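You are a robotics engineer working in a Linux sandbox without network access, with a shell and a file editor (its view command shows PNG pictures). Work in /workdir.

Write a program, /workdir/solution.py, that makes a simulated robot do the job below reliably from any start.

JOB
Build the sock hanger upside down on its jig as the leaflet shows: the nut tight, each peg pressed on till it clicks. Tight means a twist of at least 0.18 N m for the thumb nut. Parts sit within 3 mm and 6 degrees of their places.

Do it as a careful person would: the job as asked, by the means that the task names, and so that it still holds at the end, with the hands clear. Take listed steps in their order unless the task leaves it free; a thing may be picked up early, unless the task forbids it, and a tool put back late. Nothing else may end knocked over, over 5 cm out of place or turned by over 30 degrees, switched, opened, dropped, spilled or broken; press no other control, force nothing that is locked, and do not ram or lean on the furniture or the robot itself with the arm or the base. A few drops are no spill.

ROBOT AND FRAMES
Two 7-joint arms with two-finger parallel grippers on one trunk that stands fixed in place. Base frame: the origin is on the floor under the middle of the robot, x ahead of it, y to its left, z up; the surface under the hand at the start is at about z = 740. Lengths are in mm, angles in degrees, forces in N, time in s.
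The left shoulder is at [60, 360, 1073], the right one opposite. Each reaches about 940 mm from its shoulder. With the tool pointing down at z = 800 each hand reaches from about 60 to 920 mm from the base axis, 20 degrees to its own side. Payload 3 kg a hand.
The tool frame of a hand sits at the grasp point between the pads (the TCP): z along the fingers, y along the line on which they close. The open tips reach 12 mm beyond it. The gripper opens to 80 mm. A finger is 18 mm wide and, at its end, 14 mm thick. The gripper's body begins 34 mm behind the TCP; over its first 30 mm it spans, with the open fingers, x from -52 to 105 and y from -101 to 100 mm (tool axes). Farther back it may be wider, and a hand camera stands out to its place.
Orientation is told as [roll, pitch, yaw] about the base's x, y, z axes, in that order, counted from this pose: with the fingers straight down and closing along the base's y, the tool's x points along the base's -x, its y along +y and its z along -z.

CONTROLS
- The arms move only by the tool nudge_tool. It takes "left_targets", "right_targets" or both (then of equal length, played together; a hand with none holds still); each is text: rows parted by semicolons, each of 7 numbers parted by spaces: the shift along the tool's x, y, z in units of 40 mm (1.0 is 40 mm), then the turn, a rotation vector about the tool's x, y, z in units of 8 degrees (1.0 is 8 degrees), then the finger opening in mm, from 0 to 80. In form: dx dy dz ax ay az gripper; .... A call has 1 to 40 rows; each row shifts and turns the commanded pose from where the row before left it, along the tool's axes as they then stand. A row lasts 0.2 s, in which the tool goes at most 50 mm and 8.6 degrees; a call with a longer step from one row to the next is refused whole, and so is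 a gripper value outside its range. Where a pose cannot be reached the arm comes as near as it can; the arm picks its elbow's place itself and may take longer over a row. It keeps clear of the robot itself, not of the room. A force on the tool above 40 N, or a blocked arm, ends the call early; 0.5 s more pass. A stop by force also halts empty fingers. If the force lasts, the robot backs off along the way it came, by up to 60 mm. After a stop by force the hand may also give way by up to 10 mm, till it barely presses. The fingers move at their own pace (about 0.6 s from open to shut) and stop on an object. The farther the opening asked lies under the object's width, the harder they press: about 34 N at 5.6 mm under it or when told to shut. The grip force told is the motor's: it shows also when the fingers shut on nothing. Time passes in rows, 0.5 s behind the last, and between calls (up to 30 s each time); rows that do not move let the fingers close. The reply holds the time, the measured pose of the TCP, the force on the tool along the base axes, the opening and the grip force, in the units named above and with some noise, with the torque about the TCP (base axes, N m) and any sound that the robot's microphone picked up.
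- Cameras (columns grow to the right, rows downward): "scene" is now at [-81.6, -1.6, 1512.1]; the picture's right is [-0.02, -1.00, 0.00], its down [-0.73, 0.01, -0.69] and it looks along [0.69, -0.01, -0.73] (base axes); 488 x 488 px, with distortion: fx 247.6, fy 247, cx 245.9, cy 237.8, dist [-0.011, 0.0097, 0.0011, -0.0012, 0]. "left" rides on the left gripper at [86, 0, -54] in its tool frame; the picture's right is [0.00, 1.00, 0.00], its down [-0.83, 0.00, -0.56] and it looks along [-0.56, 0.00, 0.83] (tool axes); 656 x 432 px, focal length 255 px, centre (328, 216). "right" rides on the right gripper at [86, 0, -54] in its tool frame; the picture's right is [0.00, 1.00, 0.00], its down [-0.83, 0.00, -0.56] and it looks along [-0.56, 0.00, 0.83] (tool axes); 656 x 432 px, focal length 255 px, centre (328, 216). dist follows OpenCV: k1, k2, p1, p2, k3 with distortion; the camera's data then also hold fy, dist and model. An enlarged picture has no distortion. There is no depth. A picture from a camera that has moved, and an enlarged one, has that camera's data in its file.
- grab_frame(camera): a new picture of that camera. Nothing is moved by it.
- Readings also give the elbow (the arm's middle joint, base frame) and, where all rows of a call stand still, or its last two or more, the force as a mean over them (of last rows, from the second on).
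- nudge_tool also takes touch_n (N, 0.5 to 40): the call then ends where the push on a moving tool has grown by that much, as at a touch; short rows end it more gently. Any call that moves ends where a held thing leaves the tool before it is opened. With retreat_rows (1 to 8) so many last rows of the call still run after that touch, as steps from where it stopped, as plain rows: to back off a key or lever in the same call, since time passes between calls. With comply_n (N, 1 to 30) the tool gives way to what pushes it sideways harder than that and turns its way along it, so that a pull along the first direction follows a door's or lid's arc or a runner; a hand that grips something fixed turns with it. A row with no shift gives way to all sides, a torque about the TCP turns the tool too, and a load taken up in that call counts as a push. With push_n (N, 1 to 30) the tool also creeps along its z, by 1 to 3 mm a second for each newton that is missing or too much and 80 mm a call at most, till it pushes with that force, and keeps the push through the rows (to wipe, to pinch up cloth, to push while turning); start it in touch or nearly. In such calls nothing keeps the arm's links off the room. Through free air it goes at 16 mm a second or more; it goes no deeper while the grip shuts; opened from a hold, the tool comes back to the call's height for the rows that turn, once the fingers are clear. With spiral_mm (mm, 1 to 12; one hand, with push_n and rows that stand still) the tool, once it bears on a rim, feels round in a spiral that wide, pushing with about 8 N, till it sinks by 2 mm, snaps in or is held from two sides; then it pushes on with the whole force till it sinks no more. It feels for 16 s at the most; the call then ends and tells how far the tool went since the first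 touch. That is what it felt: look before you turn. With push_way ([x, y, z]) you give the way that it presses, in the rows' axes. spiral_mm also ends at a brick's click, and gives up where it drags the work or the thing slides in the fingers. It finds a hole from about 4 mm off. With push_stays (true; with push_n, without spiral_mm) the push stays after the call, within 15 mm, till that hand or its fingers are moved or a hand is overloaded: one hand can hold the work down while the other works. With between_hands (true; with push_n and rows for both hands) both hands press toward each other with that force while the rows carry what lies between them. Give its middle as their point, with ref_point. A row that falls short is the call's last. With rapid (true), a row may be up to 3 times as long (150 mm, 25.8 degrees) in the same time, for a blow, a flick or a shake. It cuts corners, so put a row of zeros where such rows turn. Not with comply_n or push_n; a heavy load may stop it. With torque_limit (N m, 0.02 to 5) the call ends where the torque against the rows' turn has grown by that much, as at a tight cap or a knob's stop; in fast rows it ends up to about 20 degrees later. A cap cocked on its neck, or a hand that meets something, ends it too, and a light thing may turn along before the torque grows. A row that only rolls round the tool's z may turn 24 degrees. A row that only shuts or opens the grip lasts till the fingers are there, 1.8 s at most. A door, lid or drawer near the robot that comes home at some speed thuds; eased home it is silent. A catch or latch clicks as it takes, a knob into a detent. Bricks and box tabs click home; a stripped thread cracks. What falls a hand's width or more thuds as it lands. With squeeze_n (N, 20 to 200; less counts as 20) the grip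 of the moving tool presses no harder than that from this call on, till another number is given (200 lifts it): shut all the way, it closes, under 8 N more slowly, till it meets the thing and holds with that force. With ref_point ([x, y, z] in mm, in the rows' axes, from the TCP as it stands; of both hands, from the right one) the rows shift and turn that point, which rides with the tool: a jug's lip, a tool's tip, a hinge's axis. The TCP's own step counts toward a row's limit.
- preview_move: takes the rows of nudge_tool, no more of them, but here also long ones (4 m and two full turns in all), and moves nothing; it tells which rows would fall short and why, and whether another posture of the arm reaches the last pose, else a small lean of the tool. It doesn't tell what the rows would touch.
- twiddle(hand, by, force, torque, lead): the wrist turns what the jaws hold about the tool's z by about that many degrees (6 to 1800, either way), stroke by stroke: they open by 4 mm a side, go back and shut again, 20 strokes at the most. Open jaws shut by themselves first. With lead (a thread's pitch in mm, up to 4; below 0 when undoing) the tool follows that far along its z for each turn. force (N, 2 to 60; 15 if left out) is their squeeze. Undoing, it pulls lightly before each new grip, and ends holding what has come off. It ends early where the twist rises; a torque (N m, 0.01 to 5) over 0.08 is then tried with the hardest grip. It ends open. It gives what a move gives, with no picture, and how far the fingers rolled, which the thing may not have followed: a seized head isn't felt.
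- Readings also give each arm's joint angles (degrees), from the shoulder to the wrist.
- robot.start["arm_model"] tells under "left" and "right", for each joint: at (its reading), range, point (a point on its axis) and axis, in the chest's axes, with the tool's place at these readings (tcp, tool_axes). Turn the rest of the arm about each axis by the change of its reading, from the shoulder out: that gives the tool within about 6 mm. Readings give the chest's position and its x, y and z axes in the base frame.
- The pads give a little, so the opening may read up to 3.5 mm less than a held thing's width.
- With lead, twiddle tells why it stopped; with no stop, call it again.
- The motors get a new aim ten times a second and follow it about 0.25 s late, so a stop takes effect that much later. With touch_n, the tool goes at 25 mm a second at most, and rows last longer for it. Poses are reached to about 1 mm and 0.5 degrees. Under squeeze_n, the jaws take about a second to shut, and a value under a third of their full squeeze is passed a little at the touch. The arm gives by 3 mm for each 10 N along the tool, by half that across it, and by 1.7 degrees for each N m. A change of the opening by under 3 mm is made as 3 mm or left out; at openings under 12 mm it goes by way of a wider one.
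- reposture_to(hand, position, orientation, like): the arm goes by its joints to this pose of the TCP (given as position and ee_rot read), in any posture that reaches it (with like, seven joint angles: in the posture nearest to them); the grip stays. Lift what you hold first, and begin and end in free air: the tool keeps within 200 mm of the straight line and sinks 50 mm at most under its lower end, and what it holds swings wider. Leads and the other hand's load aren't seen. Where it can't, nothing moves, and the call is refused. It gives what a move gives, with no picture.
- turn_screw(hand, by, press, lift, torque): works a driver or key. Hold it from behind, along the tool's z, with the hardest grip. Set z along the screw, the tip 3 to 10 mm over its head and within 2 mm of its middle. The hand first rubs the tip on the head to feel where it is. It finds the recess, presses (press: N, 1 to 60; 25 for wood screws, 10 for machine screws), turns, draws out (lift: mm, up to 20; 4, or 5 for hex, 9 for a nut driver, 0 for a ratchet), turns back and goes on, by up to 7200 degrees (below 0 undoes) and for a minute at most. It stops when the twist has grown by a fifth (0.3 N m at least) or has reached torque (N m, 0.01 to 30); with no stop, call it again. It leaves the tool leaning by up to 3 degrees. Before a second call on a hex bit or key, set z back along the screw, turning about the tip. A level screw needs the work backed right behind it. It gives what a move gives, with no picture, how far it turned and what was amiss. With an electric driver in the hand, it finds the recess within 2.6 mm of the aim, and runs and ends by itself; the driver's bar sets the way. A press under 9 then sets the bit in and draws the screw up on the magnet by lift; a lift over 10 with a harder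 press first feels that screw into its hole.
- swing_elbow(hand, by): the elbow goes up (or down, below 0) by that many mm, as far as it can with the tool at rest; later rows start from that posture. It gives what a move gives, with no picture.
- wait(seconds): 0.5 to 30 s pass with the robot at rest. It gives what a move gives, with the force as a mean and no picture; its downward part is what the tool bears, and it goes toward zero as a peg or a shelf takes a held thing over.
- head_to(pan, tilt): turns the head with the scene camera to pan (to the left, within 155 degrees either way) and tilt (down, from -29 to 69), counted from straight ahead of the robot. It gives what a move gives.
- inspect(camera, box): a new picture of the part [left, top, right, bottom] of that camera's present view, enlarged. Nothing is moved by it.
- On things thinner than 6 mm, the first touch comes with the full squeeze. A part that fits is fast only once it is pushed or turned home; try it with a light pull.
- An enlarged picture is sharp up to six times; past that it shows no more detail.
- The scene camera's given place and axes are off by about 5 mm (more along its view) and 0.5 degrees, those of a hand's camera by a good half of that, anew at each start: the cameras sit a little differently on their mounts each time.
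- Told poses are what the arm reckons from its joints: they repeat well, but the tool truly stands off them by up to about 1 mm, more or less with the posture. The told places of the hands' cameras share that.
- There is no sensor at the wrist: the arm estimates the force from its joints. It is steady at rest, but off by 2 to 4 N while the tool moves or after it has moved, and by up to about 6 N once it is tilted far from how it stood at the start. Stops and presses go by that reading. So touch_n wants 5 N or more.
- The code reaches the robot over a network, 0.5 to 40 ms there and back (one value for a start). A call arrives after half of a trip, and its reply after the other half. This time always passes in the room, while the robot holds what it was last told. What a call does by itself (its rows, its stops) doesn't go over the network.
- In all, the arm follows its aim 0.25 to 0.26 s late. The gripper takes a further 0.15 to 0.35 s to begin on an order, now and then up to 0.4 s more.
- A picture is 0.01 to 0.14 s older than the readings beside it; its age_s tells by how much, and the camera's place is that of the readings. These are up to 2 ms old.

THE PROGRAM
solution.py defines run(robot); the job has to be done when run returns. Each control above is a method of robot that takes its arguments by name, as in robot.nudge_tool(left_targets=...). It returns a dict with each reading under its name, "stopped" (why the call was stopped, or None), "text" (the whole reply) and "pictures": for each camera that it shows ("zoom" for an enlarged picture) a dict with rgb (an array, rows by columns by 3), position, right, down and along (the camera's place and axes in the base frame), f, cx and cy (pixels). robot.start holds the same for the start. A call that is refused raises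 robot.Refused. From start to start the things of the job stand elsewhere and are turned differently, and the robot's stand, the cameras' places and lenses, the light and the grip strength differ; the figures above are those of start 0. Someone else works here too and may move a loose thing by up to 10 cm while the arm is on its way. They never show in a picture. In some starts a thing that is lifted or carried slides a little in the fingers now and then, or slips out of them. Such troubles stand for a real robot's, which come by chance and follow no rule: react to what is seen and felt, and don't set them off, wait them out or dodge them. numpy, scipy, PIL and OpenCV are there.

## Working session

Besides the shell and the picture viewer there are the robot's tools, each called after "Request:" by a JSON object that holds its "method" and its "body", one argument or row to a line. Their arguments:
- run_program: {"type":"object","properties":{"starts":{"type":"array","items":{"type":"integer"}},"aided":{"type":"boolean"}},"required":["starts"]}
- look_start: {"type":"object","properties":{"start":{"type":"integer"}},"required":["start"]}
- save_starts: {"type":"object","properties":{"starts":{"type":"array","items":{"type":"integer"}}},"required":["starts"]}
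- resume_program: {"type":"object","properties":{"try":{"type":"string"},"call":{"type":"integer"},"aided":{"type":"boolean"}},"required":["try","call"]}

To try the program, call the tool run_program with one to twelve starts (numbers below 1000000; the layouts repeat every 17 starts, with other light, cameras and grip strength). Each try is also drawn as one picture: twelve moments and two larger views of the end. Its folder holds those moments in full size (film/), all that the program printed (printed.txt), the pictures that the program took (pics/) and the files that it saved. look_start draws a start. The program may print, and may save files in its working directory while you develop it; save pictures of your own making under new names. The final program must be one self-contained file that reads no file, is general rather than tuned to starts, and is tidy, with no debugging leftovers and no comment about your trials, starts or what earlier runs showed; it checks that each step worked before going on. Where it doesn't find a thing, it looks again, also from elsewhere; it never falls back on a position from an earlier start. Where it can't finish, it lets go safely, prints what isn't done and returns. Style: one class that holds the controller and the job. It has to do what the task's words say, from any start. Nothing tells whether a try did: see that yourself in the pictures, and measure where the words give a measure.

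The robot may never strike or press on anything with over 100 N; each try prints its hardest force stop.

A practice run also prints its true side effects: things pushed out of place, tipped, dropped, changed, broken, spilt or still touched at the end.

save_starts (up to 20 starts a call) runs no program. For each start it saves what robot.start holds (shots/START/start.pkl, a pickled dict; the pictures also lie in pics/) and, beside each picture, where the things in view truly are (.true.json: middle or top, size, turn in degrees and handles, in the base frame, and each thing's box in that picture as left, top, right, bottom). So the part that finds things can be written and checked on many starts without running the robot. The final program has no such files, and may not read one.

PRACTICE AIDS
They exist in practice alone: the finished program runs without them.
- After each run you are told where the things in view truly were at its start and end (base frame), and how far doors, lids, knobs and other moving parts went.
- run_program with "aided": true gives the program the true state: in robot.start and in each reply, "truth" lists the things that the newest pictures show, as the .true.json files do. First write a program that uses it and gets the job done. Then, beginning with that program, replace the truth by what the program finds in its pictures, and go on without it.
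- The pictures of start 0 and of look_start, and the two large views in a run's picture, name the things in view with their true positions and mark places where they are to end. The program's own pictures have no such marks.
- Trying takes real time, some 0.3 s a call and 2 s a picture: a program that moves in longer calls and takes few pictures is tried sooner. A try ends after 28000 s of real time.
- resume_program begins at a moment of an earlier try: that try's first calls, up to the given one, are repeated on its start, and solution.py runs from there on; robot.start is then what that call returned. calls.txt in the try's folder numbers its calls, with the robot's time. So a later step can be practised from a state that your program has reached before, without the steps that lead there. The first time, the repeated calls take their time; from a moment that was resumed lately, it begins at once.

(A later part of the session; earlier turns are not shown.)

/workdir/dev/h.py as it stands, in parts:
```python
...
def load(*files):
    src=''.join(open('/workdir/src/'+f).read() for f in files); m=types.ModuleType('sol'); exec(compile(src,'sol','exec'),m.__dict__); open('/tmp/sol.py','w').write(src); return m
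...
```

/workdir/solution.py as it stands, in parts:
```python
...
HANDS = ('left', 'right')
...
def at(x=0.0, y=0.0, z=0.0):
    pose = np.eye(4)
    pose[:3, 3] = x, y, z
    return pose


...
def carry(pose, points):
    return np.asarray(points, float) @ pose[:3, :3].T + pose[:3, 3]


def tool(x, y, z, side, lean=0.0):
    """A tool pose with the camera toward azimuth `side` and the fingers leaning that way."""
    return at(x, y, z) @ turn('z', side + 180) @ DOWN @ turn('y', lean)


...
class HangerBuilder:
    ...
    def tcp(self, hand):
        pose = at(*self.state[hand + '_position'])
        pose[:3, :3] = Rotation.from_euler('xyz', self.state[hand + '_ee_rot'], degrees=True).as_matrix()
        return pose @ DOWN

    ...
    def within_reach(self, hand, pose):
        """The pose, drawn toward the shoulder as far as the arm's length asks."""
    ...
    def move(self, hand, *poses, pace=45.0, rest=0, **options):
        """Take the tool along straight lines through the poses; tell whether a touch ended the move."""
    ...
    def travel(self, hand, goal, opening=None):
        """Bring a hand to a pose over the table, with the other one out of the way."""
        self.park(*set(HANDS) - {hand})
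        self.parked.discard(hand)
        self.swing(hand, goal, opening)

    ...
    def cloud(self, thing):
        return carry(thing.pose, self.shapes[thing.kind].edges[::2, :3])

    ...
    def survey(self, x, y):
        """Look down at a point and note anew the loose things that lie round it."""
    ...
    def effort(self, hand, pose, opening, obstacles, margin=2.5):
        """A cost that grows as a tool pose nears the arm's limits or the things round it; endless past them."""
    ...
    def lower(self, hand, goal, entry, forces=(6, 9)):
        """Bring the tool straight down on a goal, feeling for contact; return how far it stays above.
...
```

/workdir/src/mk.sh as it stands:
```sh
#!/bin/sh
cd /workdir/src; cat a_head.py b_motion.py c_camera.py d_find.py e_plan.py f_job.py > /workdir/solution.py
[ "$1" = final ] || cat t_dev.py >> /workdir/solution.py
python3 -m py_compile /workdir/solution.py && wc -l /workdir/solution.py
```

```bash
cd /workdir/src; cat f_job.py
```

```text
    # ---- handling one part

    def measure(self, hand, form, pose, leeway, search, apart=()):
        """Fit a shape in a new close view, with the fingers, their load and the built parts in the way."""
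        screens = self.placed(thing for thing in self.built if not any(thing is other for other in apart))
        if self.held and form is not self.shapes[self.held.kind]:
            screens.append((self.shapes[self.held.kind], self.tcp(hand) @ self.held.in_hand))
        whole = self.view(hand)
        seen = self.visible(whole, form, pose, whole.fingers + screens)
        if len(seen) < 10:
            return pose, 0.0
        view = self.photo(hand, carry(pose, seen[:, :3]))
        return self.fit([view], form, pose, leeway, search, view.fingers + screens)

    def pick(self, plan):
        """Look at the thing once more from close by, take it and lift it."""
        hand, thing = plan.hand, plan.thing
        self.travel(hand, self.within_reach(hand, at(z=45) @ thing.pose @ plan.grasp), plan.opening)
        view = self.photo(hand, self.cloud(thing), least=0.3)
        screens = view.fingers + self.placed(other for other in self.built + self.loose if other is not thing)
        pose, share = self.fit_lying(view, thing.kind, thing.pose, 5, screens)
        if share < 0.45:
            self.forget(thing)
            raise RuntimeError('the %s is not where it was seen' % self.title(thing.kind))
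        thing.pose = pose
        grasp = pose @ plan.grasp
        self.move(hand, at(z=16) @ grasp, pace=10)
        if self.feel_down(hand, grasp, (6, 8)) > 3:
            raise RuntimeError('the hand met something on its way to the %s' % self.title(thing.kind))
        width = self.grip(hand, 0)
        if not -4 < width - plan.width < 2.5:
            raise RuntimeError('the fingers did not get hold of the %s' % self.title(thing.kind))
        thing.in_hand, thing.width, thing.hand = inv(self.tcp(hand)) @ pose, width, hand
        thing.in_hand[1, 3] = inv(plan.grasp)[1, 3]
        self.forget(thing)
        self.held = thing
        self.move(hand, self.within_reach(hand, at(z=16) @ self.tcp(hand)), pace=5)

    def check_hold(self):
        """Measure how the held part sits in the fingers, where it can slide down and swing."""
        thing = self.held
        form, tcp = self.shapes[thing.kind], self.tcp(thing.hand)
        view = self.photo(thing.hand, carry(tcp @ thing.in_hand, form.edges[:, :3]), least=0.3)
        pivot = at(*tcp[:3, 3]) @ turn('z', azimuth(tcp[:2, 1]) - 90)
        pose, share = self.fit([view], form, tcp @ thing.in_hand, (0.4, 0.3, 1.5, 0.2, 1.5, 0.3), 1, view.fingers, pivot)
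        for swing in (0, 8, -8, 18, -18, 30, -30):
            if share < 0.7:
                start = tcp @ turn('y', swing) @ thing.in_hand
                other, found = self.fit([view], form, start, (1.5, 0.3, 5, 0.3, 5, 0.3), 6, view.fingers, pivot)
                if found - 0.08 > share:
                    pose, share = other, found - 0.08
        if share > 0.35:
            thing.in_hand = inv(tcp) @ pose
        return share > 0.35

    def group(self, base):
        """A built part with those that sit close on it, and their common shape in its frame."""
        members = [base] + [thing for thing in self.built if thing.parent is base and thing.kind != 'arm']
        edges, planes = [], []
        for thing in members:
            form, pose = self.shapes[thing.kind], inv(base.pose) @ thing.pose
            vectors = (form.edges[:, :12].reshape(-1, 4, 3) @ pose[:3, :3].T).reshape(-1, 12)
            edges.append(np.c_[vectors[:, :3] + pose[:3, 3], vectors[:, 3:], form.edges[:, 12]])
            planes += [faces @ inv(pose) for faces in form.planes]
        return members, SimpleNamespace(edges=np.vstack(edges), planes=planes)

    def relocate(self, thing, pose):
        for child in self.built:
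            if child.parent is thing:
                self.relocate(child, pose @ inv(thing.pose) @ child.pose)
        thing.pose = pose

    def locate(self, hand, base, sliding=True):
        """Measure a built part anew; the hub may have slid in its slot with all that is on it."""
        members, form = self.group(base)
        pose, share = self.measure(hand, form, base.pose, (3, 3, 0, 0, 0, 2), 9, members)
        if share < 0.35:
            raise RuntimeError('the %s on the jig could not be measured' % base.kind)
        if sliding:
            self.relocate(self.hub, at(y=carry(pose - base.pose, self.hole(base.kind))[1]) @ self.hub.pose)
        self.relocate(base, pose)

    def viewpoint(self, hand, goal, base, seat):
        """A tool pose near the goal from which the camera sees the seat past the fingers and their load."""
        members, form = self.group(base)
        near = norm(carry(inv(seat) @ base.pose, form.edges[:, :3]) - self.hole(self.held.kind), axis=1) < 32
        form.edges = form.edges[near][::3]
        screens = self.placed(thing for thing in self.built if not any(thing is other for other in members))
        load, obstacles = self.shapes[self.held.kind], self.obstacles()
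        heading = turn('z', azimuth(goal[:2, 0]))
        best = (-np.inf, None)
        for back, aside, height in product((0, 25, 50, 80), (0, 35, -35), (22, 45, 75)):
            above = at(z=ENTRY[self.held.kind] + height) @ goal
            pose = self.within_reach(hand, at(*carry(heading, [-back, aside, 0])) @ above)
            halfway = at(*(pose - above)[:3, 3] / 2) @ above
            if (back or aside) and min(min(self.gap(hand_boxes(self.held.width), carry(inv(step), obstacles)),
                                           self.gap(load.box[None], carry(inv(step @ self.held.in_hand), obstacles)))
                                       for step in (pose, halfway)) < 9:
                continue
            view = self.view(hand, pose=pose)
            seen = self.visible(view, form, base.pose, view.fingers + screens + [(load, pose @ self.held.in_hand)])
            ray = view.pose[:3, 3] - carry(seat, self.hole(self.held.kind))
            score = np.log(len(seen) + 1) - norm((pose - goal)[:3, 3]) / 150 - 2 * norm(ray[:2]) / ray[2]
            best = max(best, (score, pose), key=lambda option: option[0])
        return best[1]

    @staticmethod
    def hole(kind):
        return np.array([-50.0 if kind == 'arm' else 0.0, 0.0, 0.0])

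    def feel_down(self, hand, goal, forces):
        """Go on to a pose till something is felt, and again with each further force; return the height left."""
        for force in forces:
            if not self.move(hand, goal, pace=2.5, touch_n=force) or self.tcp(hand)[2, 3] < goal[2, 3] + 2.5:
                break
        return self.tcp(hand)[2, 3] - goal[2, 3]

    def lower(self, hand, goal, entry, forces=(6, 9)):
        """Bring the tool straight down on a goal, feeling for contact; return how far it stays above.

        The joints stick and slip, so the approach is repeated till it ends well in line.
        """
        level = self.tcp(hand)[2, 3] - goal[2, 3]
        if level > entry + 14:
            self.move(hand, self.within_reach(hand, at(z=level) @ goal), at(z=entry + 14) @ goal, pace=20)
        for _ in range(5):
            self.move(hand, at(z=entry + 8) @ goal, at(z=entry + 3) @ goal, pace=3)
            aside = (self.tcp(hand) - goal)[:2, 3]
            if norm(aside) < 0.45:
                break
        return self.feel_down(hand, at(*aside, -1.5) @ goal, forces) - 1.5

    def slip_on(self, hand, goal, seat, kind):
        """Lower a part into its seat, trying a little to each side where it stays up; tell whether it went in."""
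        for probe in PROBES:
            if self.lower(hand, at(*seat[:3, :2] @ probe) @ goal, ENTRY[kind]) < 3:
                return True
            self.move(hand, at(z=5) @ self.tcp(hand), pace=3)
        return False

    def press(self, hand, goal, entry):
        """Set a peg on its stud and press ever harder till it clicks; tell whether it did."""
        self.clicked = False
        if self.lower(hand, goal, entry, (6,)) < entry + 3:
            way = carry(turn('z', self.bearing(hand, goal[:3, 3])), [-SPLAY, 0, -1])
            start, unloaded = self.tcp(hand), self.state[hand + '_force'][2] - 2
            for depth in np.arange(7, 40, 2.5):
                if self.clicked or self.state[hand + '_force'][2] > min(36, 35 + unloaded):
                    break
                self.move(hand, at(*depth * way) @ start, pace=1.3, touch_n=30)
            self.move(hand, at(z=self.tcp(hand)[2, 3] - goal[2, 3]) @ goal, pace=3)
        return self.clicked

    def draw_home(self, hand, base, seat):
        """By the part that the hand still holds, draw the hub and the arm to the middle of their play."""
        tcp = self.tcp(hand)
        if self.held.kind == 'arm':
            goal = self.home @ turn('z', -PLAY) @ seat @ at(0.4) @ inv(self.held.in_hand)
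            self.move(hand, at(z=tcp[2, 3] - goal[2, 3] + 0.5) @ goal, pace=0.7, touch_n=10)
        elif self.held.kind in PEGS:
            shift = ((self.home @ base.seat - base.pose) @ seat)[0, 3], (self.home - self.hub.pose)[1, 3]
            if norm(shift) > 1.2:
                self.move(hand, at(*shift) @ tcp, pace=1, touch_n=10)
        self.pressing.clear()

    def release(self, hand, lift):
        """Let go of the held part and rise clear of it."""
        thing, self.held = self.held, None
        if hand in self.pressing:
            self.move(hand, self.tcp(hand), pace=5)
        self.grip(hand, thing.width + 10)
        self.move(hand, at(z=10) @ self.tcp(hand), pace=5)
        self.move(hand, self.within_reach(hand, at(z=lift - 10) @ self.tcp(hand)), pace=20)
        return thing

    def set_down(self, place):
        """Put the held part on the table and look how it lies; an arm on its side is pushed over."""
        hand = self.held.hand
        self.travel(hand, self.within_reach(hand, at(z=30) @ place @ inv(self.held.in_hand)))
        self.check_hold()
        if self.lower(hand, place @ inv(self.held.in_hand), 6) > 12:
            raise RuntimeError('something lies where the %s was to be set down' % self.title(self.held.kind))
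        if self.held.kind == 'arm' and fallen(place):
            self.push_over(hand, -place[:3, 2] * [1, 1, 0])
        else:
            self.release(hand, 60)
        self.survey(*place[:2, 3])

    def push_over(self, hand, way):
        """Let go of an arm that stands on its side, and sweep a finger along over its upper edge."""
        self.held = None
        self.move(hand, self.tcp(hand), pace=5)
        self.grip(hand, 70)
        start = at(z=TABLE + 11.5 + self.tip(180 - slant(self.tcp(hand))) - self.tcp(hand)[2, 3]) @ self.tcp(hand)
        self.move(hand, start, at(*26 * way) @ start, pace=10)
        self.move(hand, at(*40 * way + [0, 0, 5]) @ start, at(*46 * way + [0, 0, 6]) @ start, pace=15)
        self.move(hand, self.within_reach(hand, at(z=40) @ self.tcp(hand)), pace=15)

    def install(self, base, seat):
        """Put the held part on its seat, which is given in the frame of the part that carries it."""
        hand, kind = self.held.hand, self.held.kind
        view = self.viewpoint(hand, base.pose @ seat @ inv(self.held.in_hand), base, base.pose @ seat)
        self.travel(hand, view)
        for _ in range(3):
            if not self.check_hold():
                raise RuntimeError('the %s sits badly in the fingers' % self.title(kind))
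            self.locate(hand, base)
            goal = base.pose @ seat @ inv(self.held.in_hand)
            if kind in ('disc', 'nut'):
                facing = azimuth(view[:2, 1]) - azimuth(goal[:2, 1])
                goal = base.pose @ seat @ turn('z', facing) @ inv(self.held.in_hand)
            if self.effort(hand, goal, self.held.width + 9, self.obstacles(), 0.5) == np.inf:
                raise RuntimeError('the %s cannot be brought to its seat as it is held' % self.title(kind))
            if kind == 'arm':
                goal = at(*0.6 * (base.pose @ seat)[:3, 0]) @ goal
            if self.press(hand, goal, ENTRY[kind]) if kind in PEGS else self.slip_on(hand, goal, base.pose @ seat, kind):
                break
            above = at(z=view[2, 3] - self.tcp(hand)[2, 3]) @ self.tcp(hand)
            self.move(hand, at(z=12) @ self.tcp(hand), self.within_reach(hand, above), view, pace=10, rest=2)
        else:
            raise RuntimeError('the %s did not go home' % self.title(kind))
        self.move(hand, self.tcp(hand), pace=5)
        self.draw_home(hand, base, seat)
        thing = self.release(hand, view[2, 3] - goal[2, 3])
        thing.pose, thing.parent, thing.seat = base.pose @ seat, base, seat
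        self.built.append(thing)
        self.move(hand, view, pace=20, rest=2)
        self.locate(hand, base)
        form = self.shapes[kind]
        pose, share = self.measure(hand, form, thing.pose, (2, 2, 2, 2, 2, 3), 4, [thing])
        error = inv(thing.pose) @ pose
        if kind not in PEGS and (share < 0.35 or norm(carry(error, form.middle) - form.middle) > 4 or slant(error) > 4.5):
            thing.pose = pose
            self.loose.append(self.built.pop())
            raise RuntimeError('the %s does not sit right' % self.title(kind))

    def drag(self, plan):
        """Press a fingertip on a flat thing and draw it over the table."""
        hand, thing = plan.hand, plan.thing
        self.travel(hand, self.within_reach(hand, at(z=30) @ plan.start), 80)
        self.lower(hand, at(z=-2) @ plan.start, 2, (6,))
        goal = at(*plan.way) @ self.tcp(hand)
        self.move(hand, goal, pace=4, push_n=7, push_way=list(-self.tcp(hand)[2, :3]))
        self.pressing.clear()
        self.move(hand, self.within_reach(hand, at(z=30) @ self.tcp(hand)), pace=10)
        self.survey(*thing.pose[:2, 3] + plan.way[:2])

    def fit_part(self, kind, base, seat):
        """Bring a loose part of a kind onto a seat, first moving it to where it can be taken if need be."""
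        for _ in range(16):
            things, goal = self.search(kind), base.pose @ seat
            if plan := self.plan([thing for thing in things if not fallen(thing.pose)], goal):
                self.pick(plan)
                return self.install(base, inv(base.pose) @ plan.goal)
            plan = self.plan_detour(things, goal)
            if not plan and (pull := self.plan_drag(things, goal)):
                self.drag(pull)
            elif plan := plan or self.plan_clearing(things, goal):
                self.pick(plan)
                self.set_down(plan.goal)
            else:
                break
        self.loose = [thing for thing in self.loose if thing.kind != kind]
        raise RuntimeError('no way was found to take the %s' % self.title(kind))

    def put_away(self):
        """Set the held part down on the table, upright if the hand allows, else as it hangs."""
        thing, hand = self.held, self.held.hand
        self.move(hand, self.safe(hand, self.tcp(hand)), pace=15)
        thing.pose, obstacles = self.tcp(hand) @ thing.in_hand, self.obstacles()
        places = [place @ twist for place in self.free_places(thing) for twist in self.symmetry(thing.kind)]
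        for place in places + self.free_places(thing, thing.pose):
            if self.effort(hand, place @ inv(thing.in_hand), thing.width + 10, obstacles) < 6:
                return self.set_down(place)
        raise RuntimeError('there is no place to set the %s down' % self.title(thing.kind))

    def recover(self):
        """After a mishap: free the hand, and look again where things may have changed."""
        for hand in set(HANDS) - self.parked:
            x, y = self.tcp(hand)[:2, 3]
            if self.held:
                self.put_away()
            else:
                if self.opening[hand] == 0:
                    self.grip(hand, self.state[hand + '_grip_width'] + 10)
                self.survey(x, y)

    def attempt(self, step, *arguments):
        """Do a step, putting things right and trying again when it goes wrong."""
        for count in range(5):
            try:
                if count:
                    self.recover()
                return step(*arguments)
            except (RuntimeError, self.robot.Refused) as trouble:
                reason = str(trouble)
                print('Trouble:', reason)
        raise RuntimeError(reason)

    # ---- the job

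    def fitted(self, kind):
        return [thing for thing in self.built if thing.kind == kind]

    def arm_turns(self):
        """Look down on the jig and tell by how much each arm is turned from its line."""
        hand, _ = self.look_from_above(*self.home[:2, 3])
        self.locate(hand, self.hub)
        for arm in self.fitted('arm'):
            self.locate(hand, arm, sliding=False)
        return np.array([spin(inv(self.home @ arm.seat) @ arm.pose)[2] for arm in self.fitted('arm')])

    def straighten(self, arm):
        """Close the fingers on a loose arm's sides so that it lies as the hub will when the nut is tight."""
        obstacles, straight = self.obstacles(arm), self.home @ turn('z', -PLAY) @ arm.seat
        grasps = [straight @ tool(x, 0, self.tip(lean) + 3, side, lean)
                  for x, side, lean in product((16, 0, -12), (0, 180), (0, 10, 20, 27))]
        hand, grasp = min(product(HANDS, grasps),
                          key=lambda option: self.effort(*option, 32, obstacles) - slant(option[1]) / 20)
        self.travel(hand, self.within_reach(hand, at(z=45) @ grasp), 32)
        if self.lower(hand, at(z=1.5) @ grasp, 10, (6,)) < 2:
            self.grip(hand, 0)
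            self.grip(hand, 32)
        self.pressing.clear()
        self.move(hand, self.within_reach(hand, at(z=30) @ self.tcp(hand)), pace=10)

    def over_nut(self):
        """Bring a hand over the nut and measure the hub; tell the hand and the nut's height over its seat."""
        nut, = self.fitted('nut')
        hand = max(HANDS, key=lambda side: self.stretch(side, nut.pose @ tool(0, 0, 10, 180))[0])
        self.travel(hand, self.within_reach(hand, self.hub.pose @ tool(0, 0, 92, 180)), 42)
        nut.pose, _ = self.measure(hand, self.shapes['nut'], nut.pose, (1, 1, 4, 0, 0, 0), 6, [nut])
        self.locate(hand, self.hub)
        return hand, np.clip((inv(self.hub.pose) @ nut.pose)[2, 3] - 22, 0, THREAD)

    def turn_nut(self, hand, height, tighter):
        """Take the nut where the hub belongs; slacken it, or run it down and tell whether it came tight."""
        aside = np.clip((self.home - self.hub.pose)[1, 3], -3, 3)
        self.lower(hand, at(y=aside) @ self.hub.pose @ tool(0, 0, 35 + 0.6 * height, 180), 10)
        self.pressing.clear()
        stops = 0
        if tighter:
            for _ in range(5):
                if stops < 2:
                    self.state = self.robot.twiddle(hand=hand, by=1200, force=15, torque=TORQUE, lead=PITCH)
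                    stops += 'torque asked' in (self.state['stopped'] or '')
        else:
            self.grip(hand, 0)
            self.move(hand, self.tcp(hand) @ turn('z', -100))
        self.grip(hand, 42)
        self.move(hand, at(z=25) @ self.tcp(hand), pace=15)
        self.fitted('nut')[0].pose = self.hub.pose @ at(z=22)
        return stops == 2

    def tighten(self):
        """Turn the nut till the twist shows it tight and the camera shows it down on the disc."""
        for _ in range(5):
            hand, height = self.over_nut()
            self.tight &= height < 3
            if self.tight:
                return
            self.tight = self.turn_nut(hand, height, True)
        raise RuntimeError('the nut did not come tight')

    def clamp(self):
        """True up the arms and tighten the nut; begin again if an arm has shifted under the disc."""
        for _ in range(3):
            if self.tight:
                self.tight = self.turn_nut(*self.over_nut(), False)
            for _ in range(4):
                errors = abs(self.arm_turns() + PLAY)
                if errors.max() < 1.4:
                    break
                self.straighten(self.fitted('arm')[errors.argmax()])
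            self.tighten()
            turns = self.arm_turns()
            if abs(turns - turns.mean().clip(-PLAY, PLAY)).max() < 2:
                return

    def prepare(self):
        """Check both cameras against the fingers, elsewhere if they do not show well, and find the jig."""
        self.park(*HANDS)
        for hand, side in zip(HANDS, (1, -1)):
            for x, y in self.stations()[:8:2]:
                if self.calibrate(hand):
                    break
                self.travel(hand, tool(x - 100, y * side, 1000, 180), 80)
            else:
                raise RuntimeError('the %s camera does not show the fingers clearly' % hand)
        self.find_jig()

    def build(self):
        """The steps of the leaflet, in its order."""
        self.prepare()
        hub = self.hub
        for angle in (270, 90, 0, 180):
            self.attempt(self.fit_part, 'arm', hub, turn('z', angle) @ at(69))
        self.attempt(self.fit_part, 'disc', hub, at(z=10))
        self.attempt(self.fit_part, 'nut', hub, at(z=22 + THREAD))
        self.attempt(self.clamp)
        self.attempt(self.fit_part, 'red', hub, at(z=36) @ turn('z', 90))
        arms = sorted(self.fitted('arm'), key=lambda arm: -arm.pose[:2, 3] @ (2, 1))
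        for (kind, x), arm in product((('yellow', 5), ('blue', 49)), arms):
            self.attempt(self.fit_part, kind, arm, at(x, 0, 10))
        self.park(*HANDS)


def run(robot):
    HangerBuilder(robot).build()
```

Request:
{"method": "resume_program", "body": {
  "try": "027_start4",
  "call": 302,
  "aided": true
}}

```text
start 4: the program ran to its end; ended at 2095 s after 799 calls; force stops 0; side effects: none; picture: runs/030_start4/film.png
truly, at the start (base frame, mm): hanger arm middle [591.0, 186.0, 749.0], turned -80.0 degrees; hanger arm middle [669.0, 144.0, 749.0], turned -109.0 degrees; hanger arm middle [744.0, 221.0, 749.0], turned -95.0 degrees; hanger arm middle [827.0, 179.0, 749.0], turned -95.0 degrees; clamp disc middle [938.0, 282.0, 746.0], turned -58.0 degrees; yellow hanger peg middle [685.0, -258.0, 779.0], turned -95.0 degrees; blue hanger peg middle [724.0, -322.0, 779.0], turned -95.0 degrees; yellow hanger peg middle [678.0, -348.0, 779.0], turned -95.0 degrees; blue hanger peg middle [729.0, -262.0, 779.0], turned -95.0 degrees; yellow hanger peg middle [719.0, -382.0, 779.0], turned -95.0 degrees; blue hanger peg middle [683.0, -288.0, 779.0], turned -95.0 degrees; yellow hanger peg middle [727.0, -292.0, 779.0], turned -95.0 degrees; blue hanger peg middle [675.0, -378.0, 779.0], turned -95.0 degrees; thumb nut middle [882.0, 117.0, 746.0], turned -69.0 degrees; red hanger peg middle [680.0, -318.0, 779.0], turned -95.0 degrees; hanger hub middle [775.0, -20.0, 806.0], turned -90.0 degrees
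truly, at the end (base frame, mm): hanger arm middle [774.0, -89.0, 825.0], turned -90.0 degrees; hanger arm middle [706.0, -20.0, 825.0], turned -180.0 degrees; hanger arm middle [774.0, 49.0, 825.0], turned 91.0 degrees; hanger arm middle [843.0, -18.0, 825.0], turned 2.0 degrees; clamp disc middle [774.0, -20.0, 832.0], turned -56.0 degrees; yellow hanger peg middle [774.0, 54.0, 855.0], turned -90.0 degrees; blue hanger peg middle [644.0, 290.0, 769.0], turned -135.0 degrees; yellow hanger peg middle [742.0, -135.0, 746.0], turned 174.0 degrees; blue hanger peg middle [619.0, -192.0, 746.0], turned -44.0 degrees; blue hanger peg middle [658.0, -223.0, 747.0], turned -99.0 degrees; yellow hanger peg middle [774.0, -94.0, 856.0], turned 91.0 degrees; blue hanger peg middle [659.0, -422.0, 779.0], turned -95.0 degrees; thumb nut middle [775.0, -20.0, 844.0], turned -112.0 degrees; red hanger peg middle [775.0, -20.0, 881.0], turned 90.0 degrees; hanger hub middle [775.0, -20.0, 806.0], turned -90.0 degrees; peg board middle [686.0, -364.0, 749.0], turned -95.0 degrees
Trouble: the right arm fell short of a pose
Trouble: the right arm fell short of a pose
Trouble: no way was found to take the yellow peg
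Trouble: no way was found to take the yellow peg
Trouble: no way was found to take the yellow peg
Traceback (most recent call last):
  File "solution.py", line 1368, in run
    try: job(b, note)
         ~~~^^^^^^^^^
  File "solution.py", line 1381, in job
    b.attempt(b.fit_part, kind, arm, at(x, 0, 10))
    ~~~~~~~~~^^^^^^^^^^^^^^^^^^^^^^^^^^^^^^^^^^^^^
  File "solution.py", line 1366, in attempt
    return f(*a)
  File "solution.py", line 1173, in attempt
    raise RuntimeError(reason)
RuntimeError: no way was found to take the yellow peg
```

```bash
cd /workdir/dev; cat tr.py; python3 tr.py 030_start4 | cut -c1-330 | head -120
```

```text
"""compact digest of a run's trace"""
import sys,re
for name in sys.argv[1:]:
    out=[]; F=None; fmax=0
    for l in open('/workdir/runs/%s/trace.txt'%name):
        w=l.split(); n=w[0]
        if w[1]=='STEP': out.append('\n'+n+w[2][:3])
        elif w[1]=='PLAN': out.append('%s%s'%(w[3][0].upper(),w[w.index('lean')+1]))
        elif w[1]=='CENTRE': out.append('C'+w[2]+w[4]+w[-1])
        elif w[1]=='ASIDE': out.append(' '.join(w[2:]))
        elif w[1]=='SETDOWN': out.append('DOWN')
        elif w[1]=='DRAG': out.append('DRAG')
        elif w[1]=='survey': out.append('S')
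        elif w[1]=='lower': out.append('l'+w[2]); fmax=0
        elif w[1]=='press': out.append('%s(%.0fN %s)'%('click' if w[2]=='True' else 'NOCLICK',fmax,''.join(w[3:])[1:-1]))
        elif w[1]=='!!' and w[2]!='fit_part': out.append('!!'+n+' '.join(w[3:])[:60])
        elif w[1] in('hold','picked','measure'):
            v=[float(x) for x in re.findall(r'-?\d+\.\d+',l)]; d=sum(x*x for x in v[:3])**.5; r=sum(x*x for x in v[3:6])**.5
            if d>1.5 or v[6]<0.6 or r>2.5: out.append('%s%s%.1f/%.0f/q%.2f'%(w[1][0],n,d,r,v[6]))
        elif w[1]=='move':
            m=re.search(r'F \[([^\]]*)\]',l); fmax=max(fmax,float(m.group(1).split(',')[2]))
    print(name,' '.join(out))
030_start4 
[0]red S R12 l-0.5 S DOWN L25 p[40]2.7/0/q0.92 l1.5 S DOWN L43 l5.9 click(20N -0.8,-0.4,-0.5) 
[90]yel R19 l5.8 click(16N -0.0,-0.4,0.0) 
[126]yel L8 m[141]1.6/1/q0.94 l6.0 click(11N -0.1,0.2,0.1) 
[158]yel DRAG l2.7 S R33 l-0.1 S DOWN DRAG l3.3 S R25 l-0.3 S DOWN L48 l-0.5 S DOWN R43 l6.1 click(14N -0.6,0.4,1.6) m[305]1.7/1/q0.96 
[306]yel DRAG l2.9 S DRAG l-1.5 !![331]the right arm fell short of a pose S DRAG l2.7 !![343]the right arm fell short of a pose S S DRAG l3.0 S DRAG l2.3 S DRAG l2.6 S DRAG l2.6 S DRAG l2.7 S DRAG l2.4 S DRAG l2.9 S DRAG l2.8 S DRAG l2.5 S DRAG l2.8 S DRAG l2.6 S DRAG l2.9 S DRAG l2.5 S DRAG l2.8 S DRAG l2.7 S DRAG l2.3 S S DRAG
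```

View /workdir/runs/030_start4/film.png

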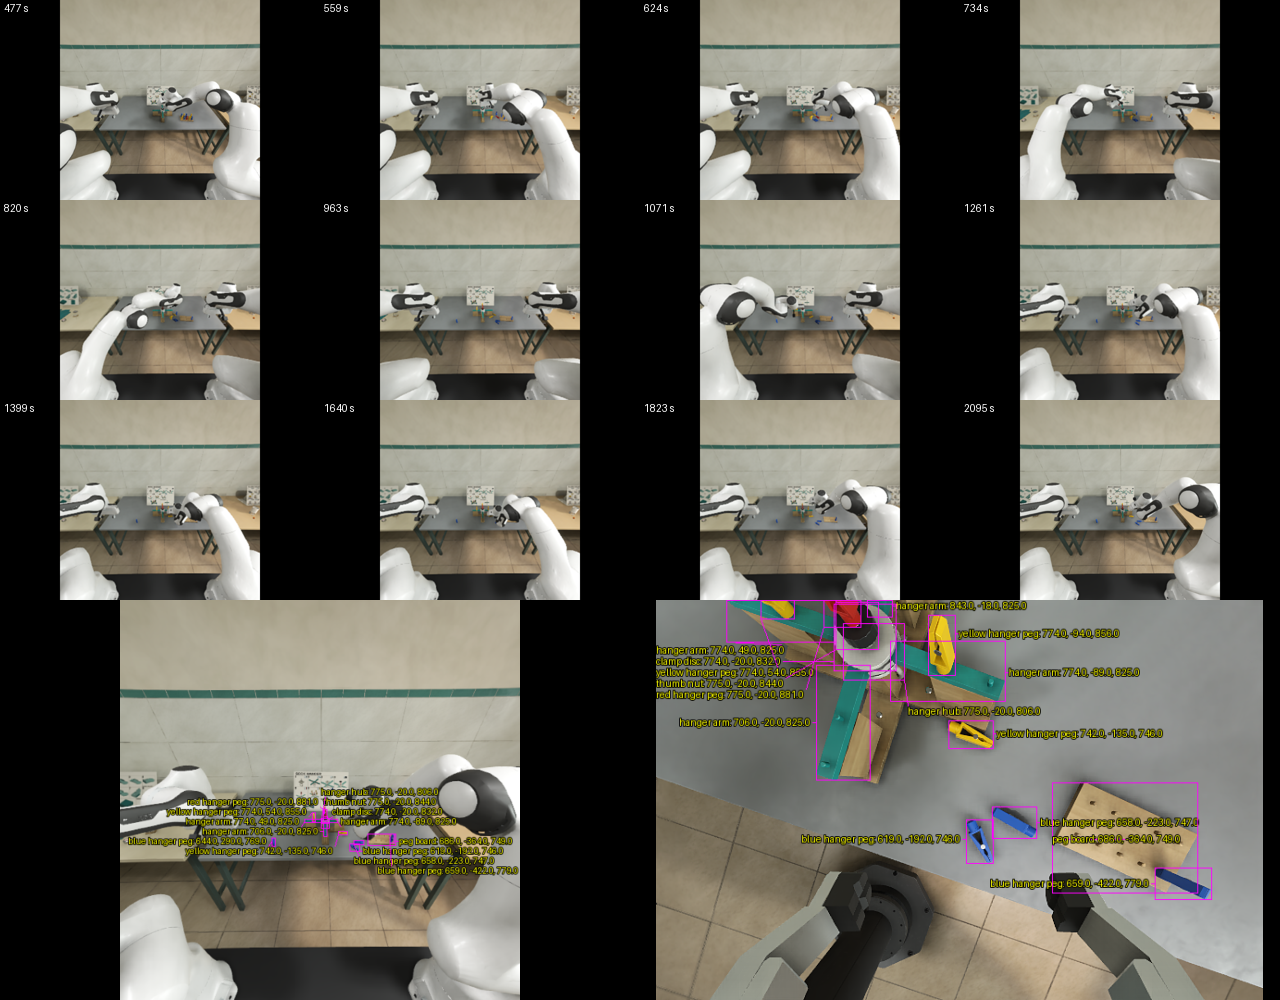

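```bash
cd /workdir/runs/030_start4; awk '{n=substr($1,2)+0; if(n>=158 && n<=400) print}' trace.txt | grep -E "DRAG|survey|PLAN|SETDOWN|lower|!!" | cut -c1-260
```

```text
[158] DRAG left [698.4, -100.4, 765.5][-145.2, -52.8, -58.7] [-61. -35.   0.] 2.8
[168]  lower 2.7
[178] survey 653 -147 ['yellow 754 -196 746 y134 s90 q0.76', 'yellow 750 -155 746 y-147 s89 q0.40', 'blue 773 -205 739 y24 s0 q0.91', 'blue 648 -230 750 y-120 s95 q0.83', 'blue 659 -174 746 y-47 s90 q0.81']
[178] PLAN blue right cost 4.1 [773.0, -205.0, 740.0] -> [643.0, 290.0, 740.0] grasp [0.0, 0.0, 52.0] lean 33 open 22.8
[196]  lower -0.1
[208] survey 643 290 ['blue 643 291 739 y44 s0 q0.97']
[208] SETDOWN [643.2, 289.6, 740.0][0.0, 0.0, 45.0]
[208] DRAG right [817.2, -198.3, 764.7][-114.8, -80.4, -56.0] [ 35. -61.   0.] 2.3
[216]  lower 3.3
[225] survey 790 -257 ['blue 674 -378 749 y83 s0 q0.91', 'board 701 -320 739 y84 s0 q0.93', 'yellow 765 -209 750 y-120 s95 q0.70', 'yellow 750 -155 746 y-147 s89 q0.40', 'blue 659 -173 746 y-47 s90 q0.89', 'blue 648 -230 750 y-120 s95 q0.68']
[225] PLAN yellow right cost 7.9 [765.0, -209.0, 750.0] -> [648.0, 81.0, 750.0] grasp [-11.0, -0.0, 37.0] lean 25 open 22.8
[239]  lower -0.3
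[247] survey 648 81 ['yellow 648 81 750 y-79 s95 q0.78']
[247] SETDOWN [648.1, 81.4, 750.3][-80.7, 68.4, 72.1]
[247] PLAN yellow left cost 3.1 [648.0, 81.0, 750.0] -> [641.0, 70.0, 741.0] grasp [-11.0, -0.0, 49.0] lean 48 open 22.8
[264]  lower -0.5
[273] survey 641 70 ['yellow 641 69 739 y-179 s0 q0.71']
[273] SETDOWN [640.8, 69.6, 740.7][0.0, 6.0, 0.0]
[273] PLAN yellow right cost 5.2 [641.0, 70.0, 740.0] -> [774.0, -94.0, 826.0] grasp [0.0, 0.0, 52.0] lean 43 open 22.8
[294]  lower 6.1
[306] DRAG right [741.2, -177.6, 766.1][-169.3, -14.8, -50.1] [-70.   0.   0.] 3.6
[313]  lower 2.9
[321] survey 680 -155 ['board 702 -320 740 y84 s0 q0.96', 'yellow 719 -104 750 y118 s95 q0.51', 'blue 648 -230 750 y-120 s95 q0.90', 'blue 659 -174 746 y-47 s90 q0.84']
[321] DRAG right [745.7, -175.3, 770.5][-157.9, -27.8, -63.8] [-70.   0.   0.] 2.7
[330]  lower -1.5
[331] !! move the right arm fell short of a pose
[337] survey 691 -175 ['board 701 -320 739 y85 s0 q0.82', 'yellow 721 -97 746 y23 s89 q0.79', 'blue 650 -234 750 y-112 s95 q0.79', 'blue 650 -170 746 y-43 s90 q0.74']
[337] DRAG right [744.6, -169.3, 765.5][-157.9, -27.8, -63.8] [-70.   0.   0.] 3.5
[342]  lower 2.7
[343] !! move the right arm fell short of a pose
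[349] survey 692 -170 ['board 701 -320 739 y84 s0 q0.82', 'yellow 725 -95 746 y21 s90 q0.78', 'blue 638 -171 746 y-43 s90 q0.83', 'blue 658 -238 750 y-103 s95 q0.82']
[354] survey 647 -184 ['board 702 -320 739 y85 s0 q0.97', 'yellow 725 -95 746 y21 s90 q0.79', 'blue 638 -171 746 y-43 s90 q0.83', 'blue 658 -238 750 y-103 s95 q0.81']
[354] DRAG right [740.0, -169.2, 765.5][-162.9, -14.3, -65.8] [-35. -61.   0.] 4.3
[360]  lower 3.0
[368] survey 691 -156 ['yellow 734 -93 746 y7 s89 q0.77', 'blue 653 -251 750 y-96 s95 q0.80', 'blue 640 -171 746 y-43 s90 q0.80']
[368] DRAG right [736.2, -169.2, 766.1][172.6, -0.0, 51.1] [-61. -35.   0.] 2.9
[375]  lower 2.3
[383] survey 674 -129 ['yellow 738 -93 746 y8 s89 q0.81', 'blue 652 -251 750 y-103 s95 q0.89', 'blue 638 -171 746 y-43 s90 q0.88']
[383] DRAG right [740.2, -169.0, 766.1][172.6, -0.0, 51.1] [-61. -35.   0.] 2.9
[389]  lower 2.6
[397] survey 677 -129 ['yellow 738 -94 746 y5 s90 q0.82', 'blue 638 -171 746 y-43 s90 q0.88', 'blue 652 -251 750 y-103 s95 q0.87']
[397] DRAG right [739.5, -169.6, 766.1][172.6, -0.0, 51.1] [-61. -35.   0.] 2.9
```

```bash
cd /workdir/runs/030_start4; awk '{n=substr($1,2)+0; if(n>=320 && n<=365) print}' trace.txt | grep -E "move" | cut -c1-200 | head -50
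```

```text
[322]   move r 1193.4 [745.1, -174.9, 943.2] [-0.6, 0.4, -0.7]   F [-2.4, 1.4, 0.6] w 79.4  q [2, 31, 5, 112, -55, -9, -137]
[323]   move r 1195.3 [745.9, -175.9, 801.0] [0.2, -0.6, 0.5]   F [-0.1, 1.2, 1.3] w 79.4  q [26, 52, -22, 106, -40, -27, -136]
[324]   move r 1196.2 [745.8, -175.8, 785.3] [0.1, -0.5, 0.8]   F [-1.2, 0.9, 0.8] w 79.4  q [26, 55, -22, 104, -39, -29, -137]
[325]   move r 1197.7 [745.4, -174.6, 772.5] [-0.3, 0.7, -1.0]   F [-0.5, -1.2, -0.4] w 79.4  q [27, 56, -23, 103, -37, -29, -137]
[326]   move r 1199.2 [746.4, -175.7, 773.8] [0.7, -0.4, 0.3]   F [-1.2, 0.0, 0.0] w 79.4  q [27, 56, -23, 103, -38, -29, -137]
[327]   move r 1200.5 [744.9, -175.1, 773.9] [-0.8, 0.2, 0.4]   F [0.0, 1.2, 1.2] w 79.4  q [27, 56, -23, 104, -37, -29, -137]
[328]   move r 1201.8 [746.8, -175.2, 773.3] [1.1, 0.1, -0.2]   F [-0.7, -0.2, -1.4] w 79.4  q [26, 56, -22, 103, -38, -29, -137]
[329]   move r 1203.2 [745.0, -175.7, 773.1] [-0.7, -0.4, -0.4]   F [-1.9, 1.1, 1.7] w 79.4  q [27, 56, -23, 104, -38, -29, -137]
[330]   move r 1204.3 [745.0, -175.5, 767.0] [0.0, 0.2, 0.0] 6  F [-1.4, 1.4, 2.8] w 79.4  q [27, 57, -23, 103, -37, -30, -137]
[331] !! move the right arm fell short of a pose
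[332]   move r 1209.3 [690.8, -175.5, 943.0] [-0.6, -0.1, -1.0]   F [-1.3, 0.2, -0.3] w 79.4  q [13, 23, 0, 128, -20, -16, -166]
[333]   move r 1210.6 [646.2, -188.5, 954.6] [-0.1, 0.1, -0.4]   F [0.3, 1.5, 0.1] w 79.4  q [5, 13, 10, 134, -14, 4, -168]
[334]   move r 1211.7 [646.0, -188.0, 956.1] [-0.3, 0.6, 1.1]   F [-0.4, 0.9, -0.1] w 79.4  q [4, 13, 11, 133, -14, 5, -169]
[338]   move r 1223.4 [745.9, -170.0, 944.0] [1.3, -0.7, 0.1]   F [-1.7, 0.5, 1.0] w 79.4  q [5, 30, 8, 117, -16, -10, -173]
[339]   move r 1225.3 [744.5, -168.8, 794.7] [-0.1, 0.5, -0.8]   F [-0.1, 1.5, 0.3] w 79.4  q [12, 50, 2, 110, -9, -24, -178]
[340]   move r 1226.2 [744.7, -168.7, 780.8] [0.1, 0.6, 1.3]   F [-1.8, 0.2, 1.1] w 79.4  q [11, 52, 2, 109, -10, -24, -178]
[341]   move r 1227.8 [744.5, -169.7, 767.5] [-0.1, -0.4, -1.0]   F [-2.1, 0.3, 2.7] w 79.4  q [12, 54, 1, 108, -10, -26, -177]
[342]   move r 1229.2 [745.1, -169.6, 766.2] [0.6, 0.1, 4.2] 6 STOP F [-0.7, -0.3, 0.9] w 79.4  q [11, 54, 2, 107, -11, -26, -177]
[343] !! move the right arm fell short of a pose
[344]   move r 1234.1 [691.4, -170.3, 943.5] [-1.1, 0.1, -0.7]   F [-2.5, -0.5, -0.8] w 79.4  q [12, 23, 2, 128, -16, -16, -170]
[345]   move r 1235.5 [647.3, -183.5, 954.6] [-0.2, 0.4, -0.4]   F [-0.9, 0.8, 0.9] w 79.4  q [9, 13, 7, 133, -9, 4, -173]
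[346]   move r 1236.6 [647.3, -183.6, 954.5] [-0.2, 0.3, -0.5]   F [-0.6, 0.4, 1.1] w 79.4  q [9, 13, 7, 133, -9, 4, -173]
[350]   move r 1248.7 [602.7, -198.0, 956.4] [0.4, -0.9, 1.4]   F [1.6, 1.5, 1.5] w 79.4  q [6, 7, 9, 142, -7, 1, -175]
[351]   move r 1249.8 [601.9, -196.8, 954.7] [-0.4, 0.3, -0.3]   F [0.7, 1.7, 1.1] w 79.4  q [6, 7, 9, 142, -8, 1, -174]
[355]   move r 1261.0 [740.2, -170.2, 944.5] [0.2, -1.0, 0.6]   F [-1.7, 0.4, 0.6] w 79.4  q [30, 30, -18, 118, -16, -11, -155]
[356]   move r 1262.9 [739.8, -169.8, 794.9] [-0.2, -0.6, -0.6]   F [0.3, -0.7, 0.0] w 79.4  q [31, 51, -18, 111, -9, -24, -156]
[357]   move r 1263.8 [740.4, -169.4, 780.1] [0.4, -0.2, 0.6]   F [-0.2, 0.2, 0.1] w 79.4  q [31, 53, -18, 110, -9, -25, -155]
[358]   move r 1265.3 [740.5, -168.3, 768.3] [0.5, 0.9, -0.2]   F [0.0, 0.8, 1.5] w 79.4  q [31, 55, -18, 108, -8, -26, -155]
[359]   move r 1266.6 [740.0, -169.0, 768.7] [0.0, 0.2, 0.2]   F [-0.8, -0.7, 1.5] w 79.4  q [31, 55, -18, 109, -9, -25, -155]
[360]   move r 1268.0 [739.7, -169.9, 766.5] [-0.3, -0.9, 4.5] 6 STOP F [-0.6, 1.0, 0.8] w 79.4  q [30, 55, -18, 108, -9, -26, -154]
[361]   move r 1272.1 [705.7, -230.6, 754.9] [1.0, -0.1, -11.6]   F [-0.6, 1.6, 2.0] w 79.4  q [26, 54, -19, 117, -14, -34, -155]
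[362]   move r 1273.2 [705.5, -230.3, 784.1] [-0.2, 0.3, -0.8]   F [0.2, -1.2, 0.1] w 79.4  q [19, 47, -10, 120, -6, -31, -168]
[363]   move r 1274.5 [705.1, -230.9, 943.8] [-0.4, -0.6, -0.1]   F [-1.5, 1.0, 0.3] w 79.4  q [19, 23, -11, 129, -13, -16, -165]
[364]   move r 1276.0 [645.7, -171.3, 955.3] [-0.2, -0.8, 0.3]   F [0.9, 1.3, 1.1] w 79.4  q [8, 13, 8, 133, -11, 4, -171]
[365]   move r 1277.1 [646.6, -169.7, 955.6] [0.7, 0.8, 0.6]   F [-1.7, 0.8, 1.9] w 79.4  q [9, 14, 8, 132, -11, 4, -171]
```

```bash
cd /workdir/runs/030_start4; sed -n '668,673p' calls.txt | cut -c1-150; cd /workdir/dev; cat > /tmp/a.py <<'E'
import pickle,numpy as np
d=pickle.load(open('/workdir/runs/030_start4/log.pkl','rb'))
last=None
for i,(n,kw,r) in enumerate(d['log']):
    if isinstance(r,dict):
        if 'push_n' in kw and i<420: print(i,'DRAG',r['text'][:260].replace('\n',' | '))
        if 150<i<420 and r.get('truth') and n=='grab_frame':
            s=[(t['name'][:3],t.get('middle'),t.get('yaw')) for t in r['truth'] if 'yellow' in t['name'] and t['middle'][2]<790]
            if s!=last: print(i,s); last=s
E
python3 /tmp/a.py | cut -c1-330
```

```text
668 1277.1 s grab_frame
669 1277.3 s inspect
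670 1277.8 s inspect
671 1288.2 s nudge_tool
672 1290.1 s nudge_tool
673 1291.0 s nudge_tool
168 DRAG t: 876.1 | left_position: [640.5, -134.7, 754.9] | left_ee_rot: [1.1, 44.1, -138.7] | left_force: [4.0, 2.2, 5.7] | left_wrist_torque: [-0.06, -0.11, 0.48] | left_grip_width: 79.9 | left_grip_force: 0.1 | left_joint angles: [49.7, 68.7, -1.5, 60.5, -50.4, 61.7, -60.6] | left_Traceback (most recent call last):
  File "/tmp/a.py", line 8, in <module>
    s=[(t['name'][:3],t.get('middle'),t.get('yaw')) for t in r['truth'] if 'yellow' in t['name'] and t['middle'][2]<790]
                                                                                                     ~^^^^^^^^^^
KeyError: 'middle'
```

```bash
cd /workdir/dev; cat > /tmp/a.py <<'E'
import pickle,numpy as np
d=pickle.load(open('/workdir/runs/030_start4/log.pkl','rb'))
last=None;once=1
for i,(n,kw,r) in enumerate(d['log']):
    if isinstance(r,dict):
        if 'push_n' in kw and i<420:
            h='left' if 'left_targets' in kw else 'right'; print(i,'DRAG',r[h+'_position'],r[h+'_force'],r['stopped'])
        if 150<i<420 and r.get('truth') and n=='grab_frame':
            if once: print(r['truth'][0]); once=0
            s=[([round(x) for x in t['position']],t.get('yaw')) for t in r['truth'] if 'yellow' in t['name'] and t['position'][2]<790]
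            if s!=last: print(i,s); last=s
E
python3 /tmp/a.py | cut -c1-330
```

```text
168 DRAG [640.5, -134.7, 754.9] [4.0, 2.2, 5.7] None
{'name': 'hanger arm', 'centre': [775.0, -90.0, 825.0], 'size': [122.0, 16.0, 18.0], 'yaw': -89.0, 'tilt': 0, 'foot_top_z': [816.0, 834.0]}Traceback (most recent call last):
  File "/tmp/a.py", line 10, in <module>
    s=[([round(x) for x in t['position']],t.get('yaw')) for t in r['truth'] if 'yellow' in t['name'] and t['position'][2]<790]
                                                                                                         ~^^^^^^^^^^^^
KeyError: 'position'
```

```bash
cd /workdir/dev; sed -i "s/t\['position'\]/t['centre']/g; s/if once.*$/pass/" /tmp/a.py; python3 /tmp/a.py | cut -c1-330
```

```text
168 DRAG [640.5, -134.7, 754.9] [4.0, 2.2, 5.7] None
175 [([734, -132, 746], -153.0), ([776, -177, 746], -46.0)]
216 DRAG [853.6, -256.8, 754.0] [-4.4, 5.9, 5.3] None
222 [([734, -132, 746], -153.0), ([783, -186, 747], -126.0)]
245 [([734, -132, 746], -153.0), ([644, 110, 747], -81.0)]
271 [([734, -132, 746], -153.0), ([642, 70, 769], 0.0)]
313 DRAG [673.9, -176.6, 754.8] [5.3, -0.4, 6.7] None
318 [([735, -130, 746], -152.0)]
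330 DRAG [691.4, -175.4, 755.0] [-1.0, 0.0, 2.1] None
334 [([734, -124, 746], -156.0)]
342 DRAG [692.5, -170.4, 755.3] [0.7, -0.7, 4.3] None
346 [([737, -122, 746], -158.0)]
360 DRAG [705.7, -230.6, 754.9] [-0.6, 1.6, 2.0] None
365 [([739, -122, 746], -173.0)]
375 DRAG [677.9, -203.6, 754.7] [3.2, 2.2, 5.1] None
380 [([743, -122, 746], -172.0)]
389 DRAG [683.2, -201.7, 754.7] [7.7, 2.2, 10.7] None
394 [([742, -122, 746], -174.0)]
402 DRAG [682.0, -205.2, 754.7] [4.9, 2.3, 5.1] None
407 [([743, -123, 746], -174.0)]
416 DRAG [680.6, -203.2, 754.7] [4.6, 1.2, 8.1] None
```

```bash
cd /workdir/src; cat > t_exp.py <<'E'

RESUME = ('030_start4', 306)


def job(b, note):
    b.parked = {'left'}; b.opening['right'] = 80; b.pressing = {}
    def tru(): return [([round(x) for x in t['centre']], t['yaw']) for t in b.robot.grab_frame(camera='right')['truth'] if 'peg' in t['name'] and t['centre'][2] < 760 and 'board' not in t['name']]
    for trial, (force, length, where) in enumerate(((7, 25, 28), (12, 25, 28), (7, 25, 6))):
        b.survey(700, -150); print(tru())
        thing = [t for t in b.loose if t.kind == 'yellow'][0]
        obstacles, body = b.obstacles(thing), b.cloud(thing)
        top = np.r_[carry(thing.pose, [0, 0, where])[:2], body[:, 2].max()]
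        presses = []
        for hand, side, lean, finger in product(HANDS[1:], range(0, 360, 10), (-10, 0, 10, 22, 33, 44, 52), (47, -47)):
            pose = tool(0, 0, 0, side, lean)
            pose = at(*top - carry(pose, [-5.5 * np.sign(lean), finger, 12])) @ pose
            presses.append((b.effort(hand, pose, 80, obstacles, 4) + lean / 40, hand, pose, side, lean))
        c, hand, start, side, lean = min(presses, key=lambda p: p[0])
        way = thing.pose[:3, 2] * [1, 1, 0] * length
        b.travel(hand, b.within_reach(hand, at(z=30) @ start), 80)
        b.lower(hand, at(z=-2) @ start, 2, (6,))
        here = b.tcp(hand); b.pressing.clear()
        b.move(hand, *[here] * 6, at(*way) @ here, pace=3, push_n=force, push_way=list(-here[2, :3]))
        print(trial, side, lean, way.round(), 'moved', (b.tcp(hand) - here)[:3, 3].round(1), b.state['right_force'])
        b.pressing.clear()
        b.move(hand, b.within_reach(hand, at(z=30) @ b.tcp(hand)), pace=10)
    b.survey(700, -150); print(tru())
E
./mk.sh; cat t_exp.py | sed 's/^RESUME/RESUME/' > /tmp/x; python3 - <<'E'
s=open('/workdir/solution.py').read()
open('/workdir/solution.py','w').write(s+open('/tmp/x').read())
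E
```

```text
1371 /workdir/solution.py
```

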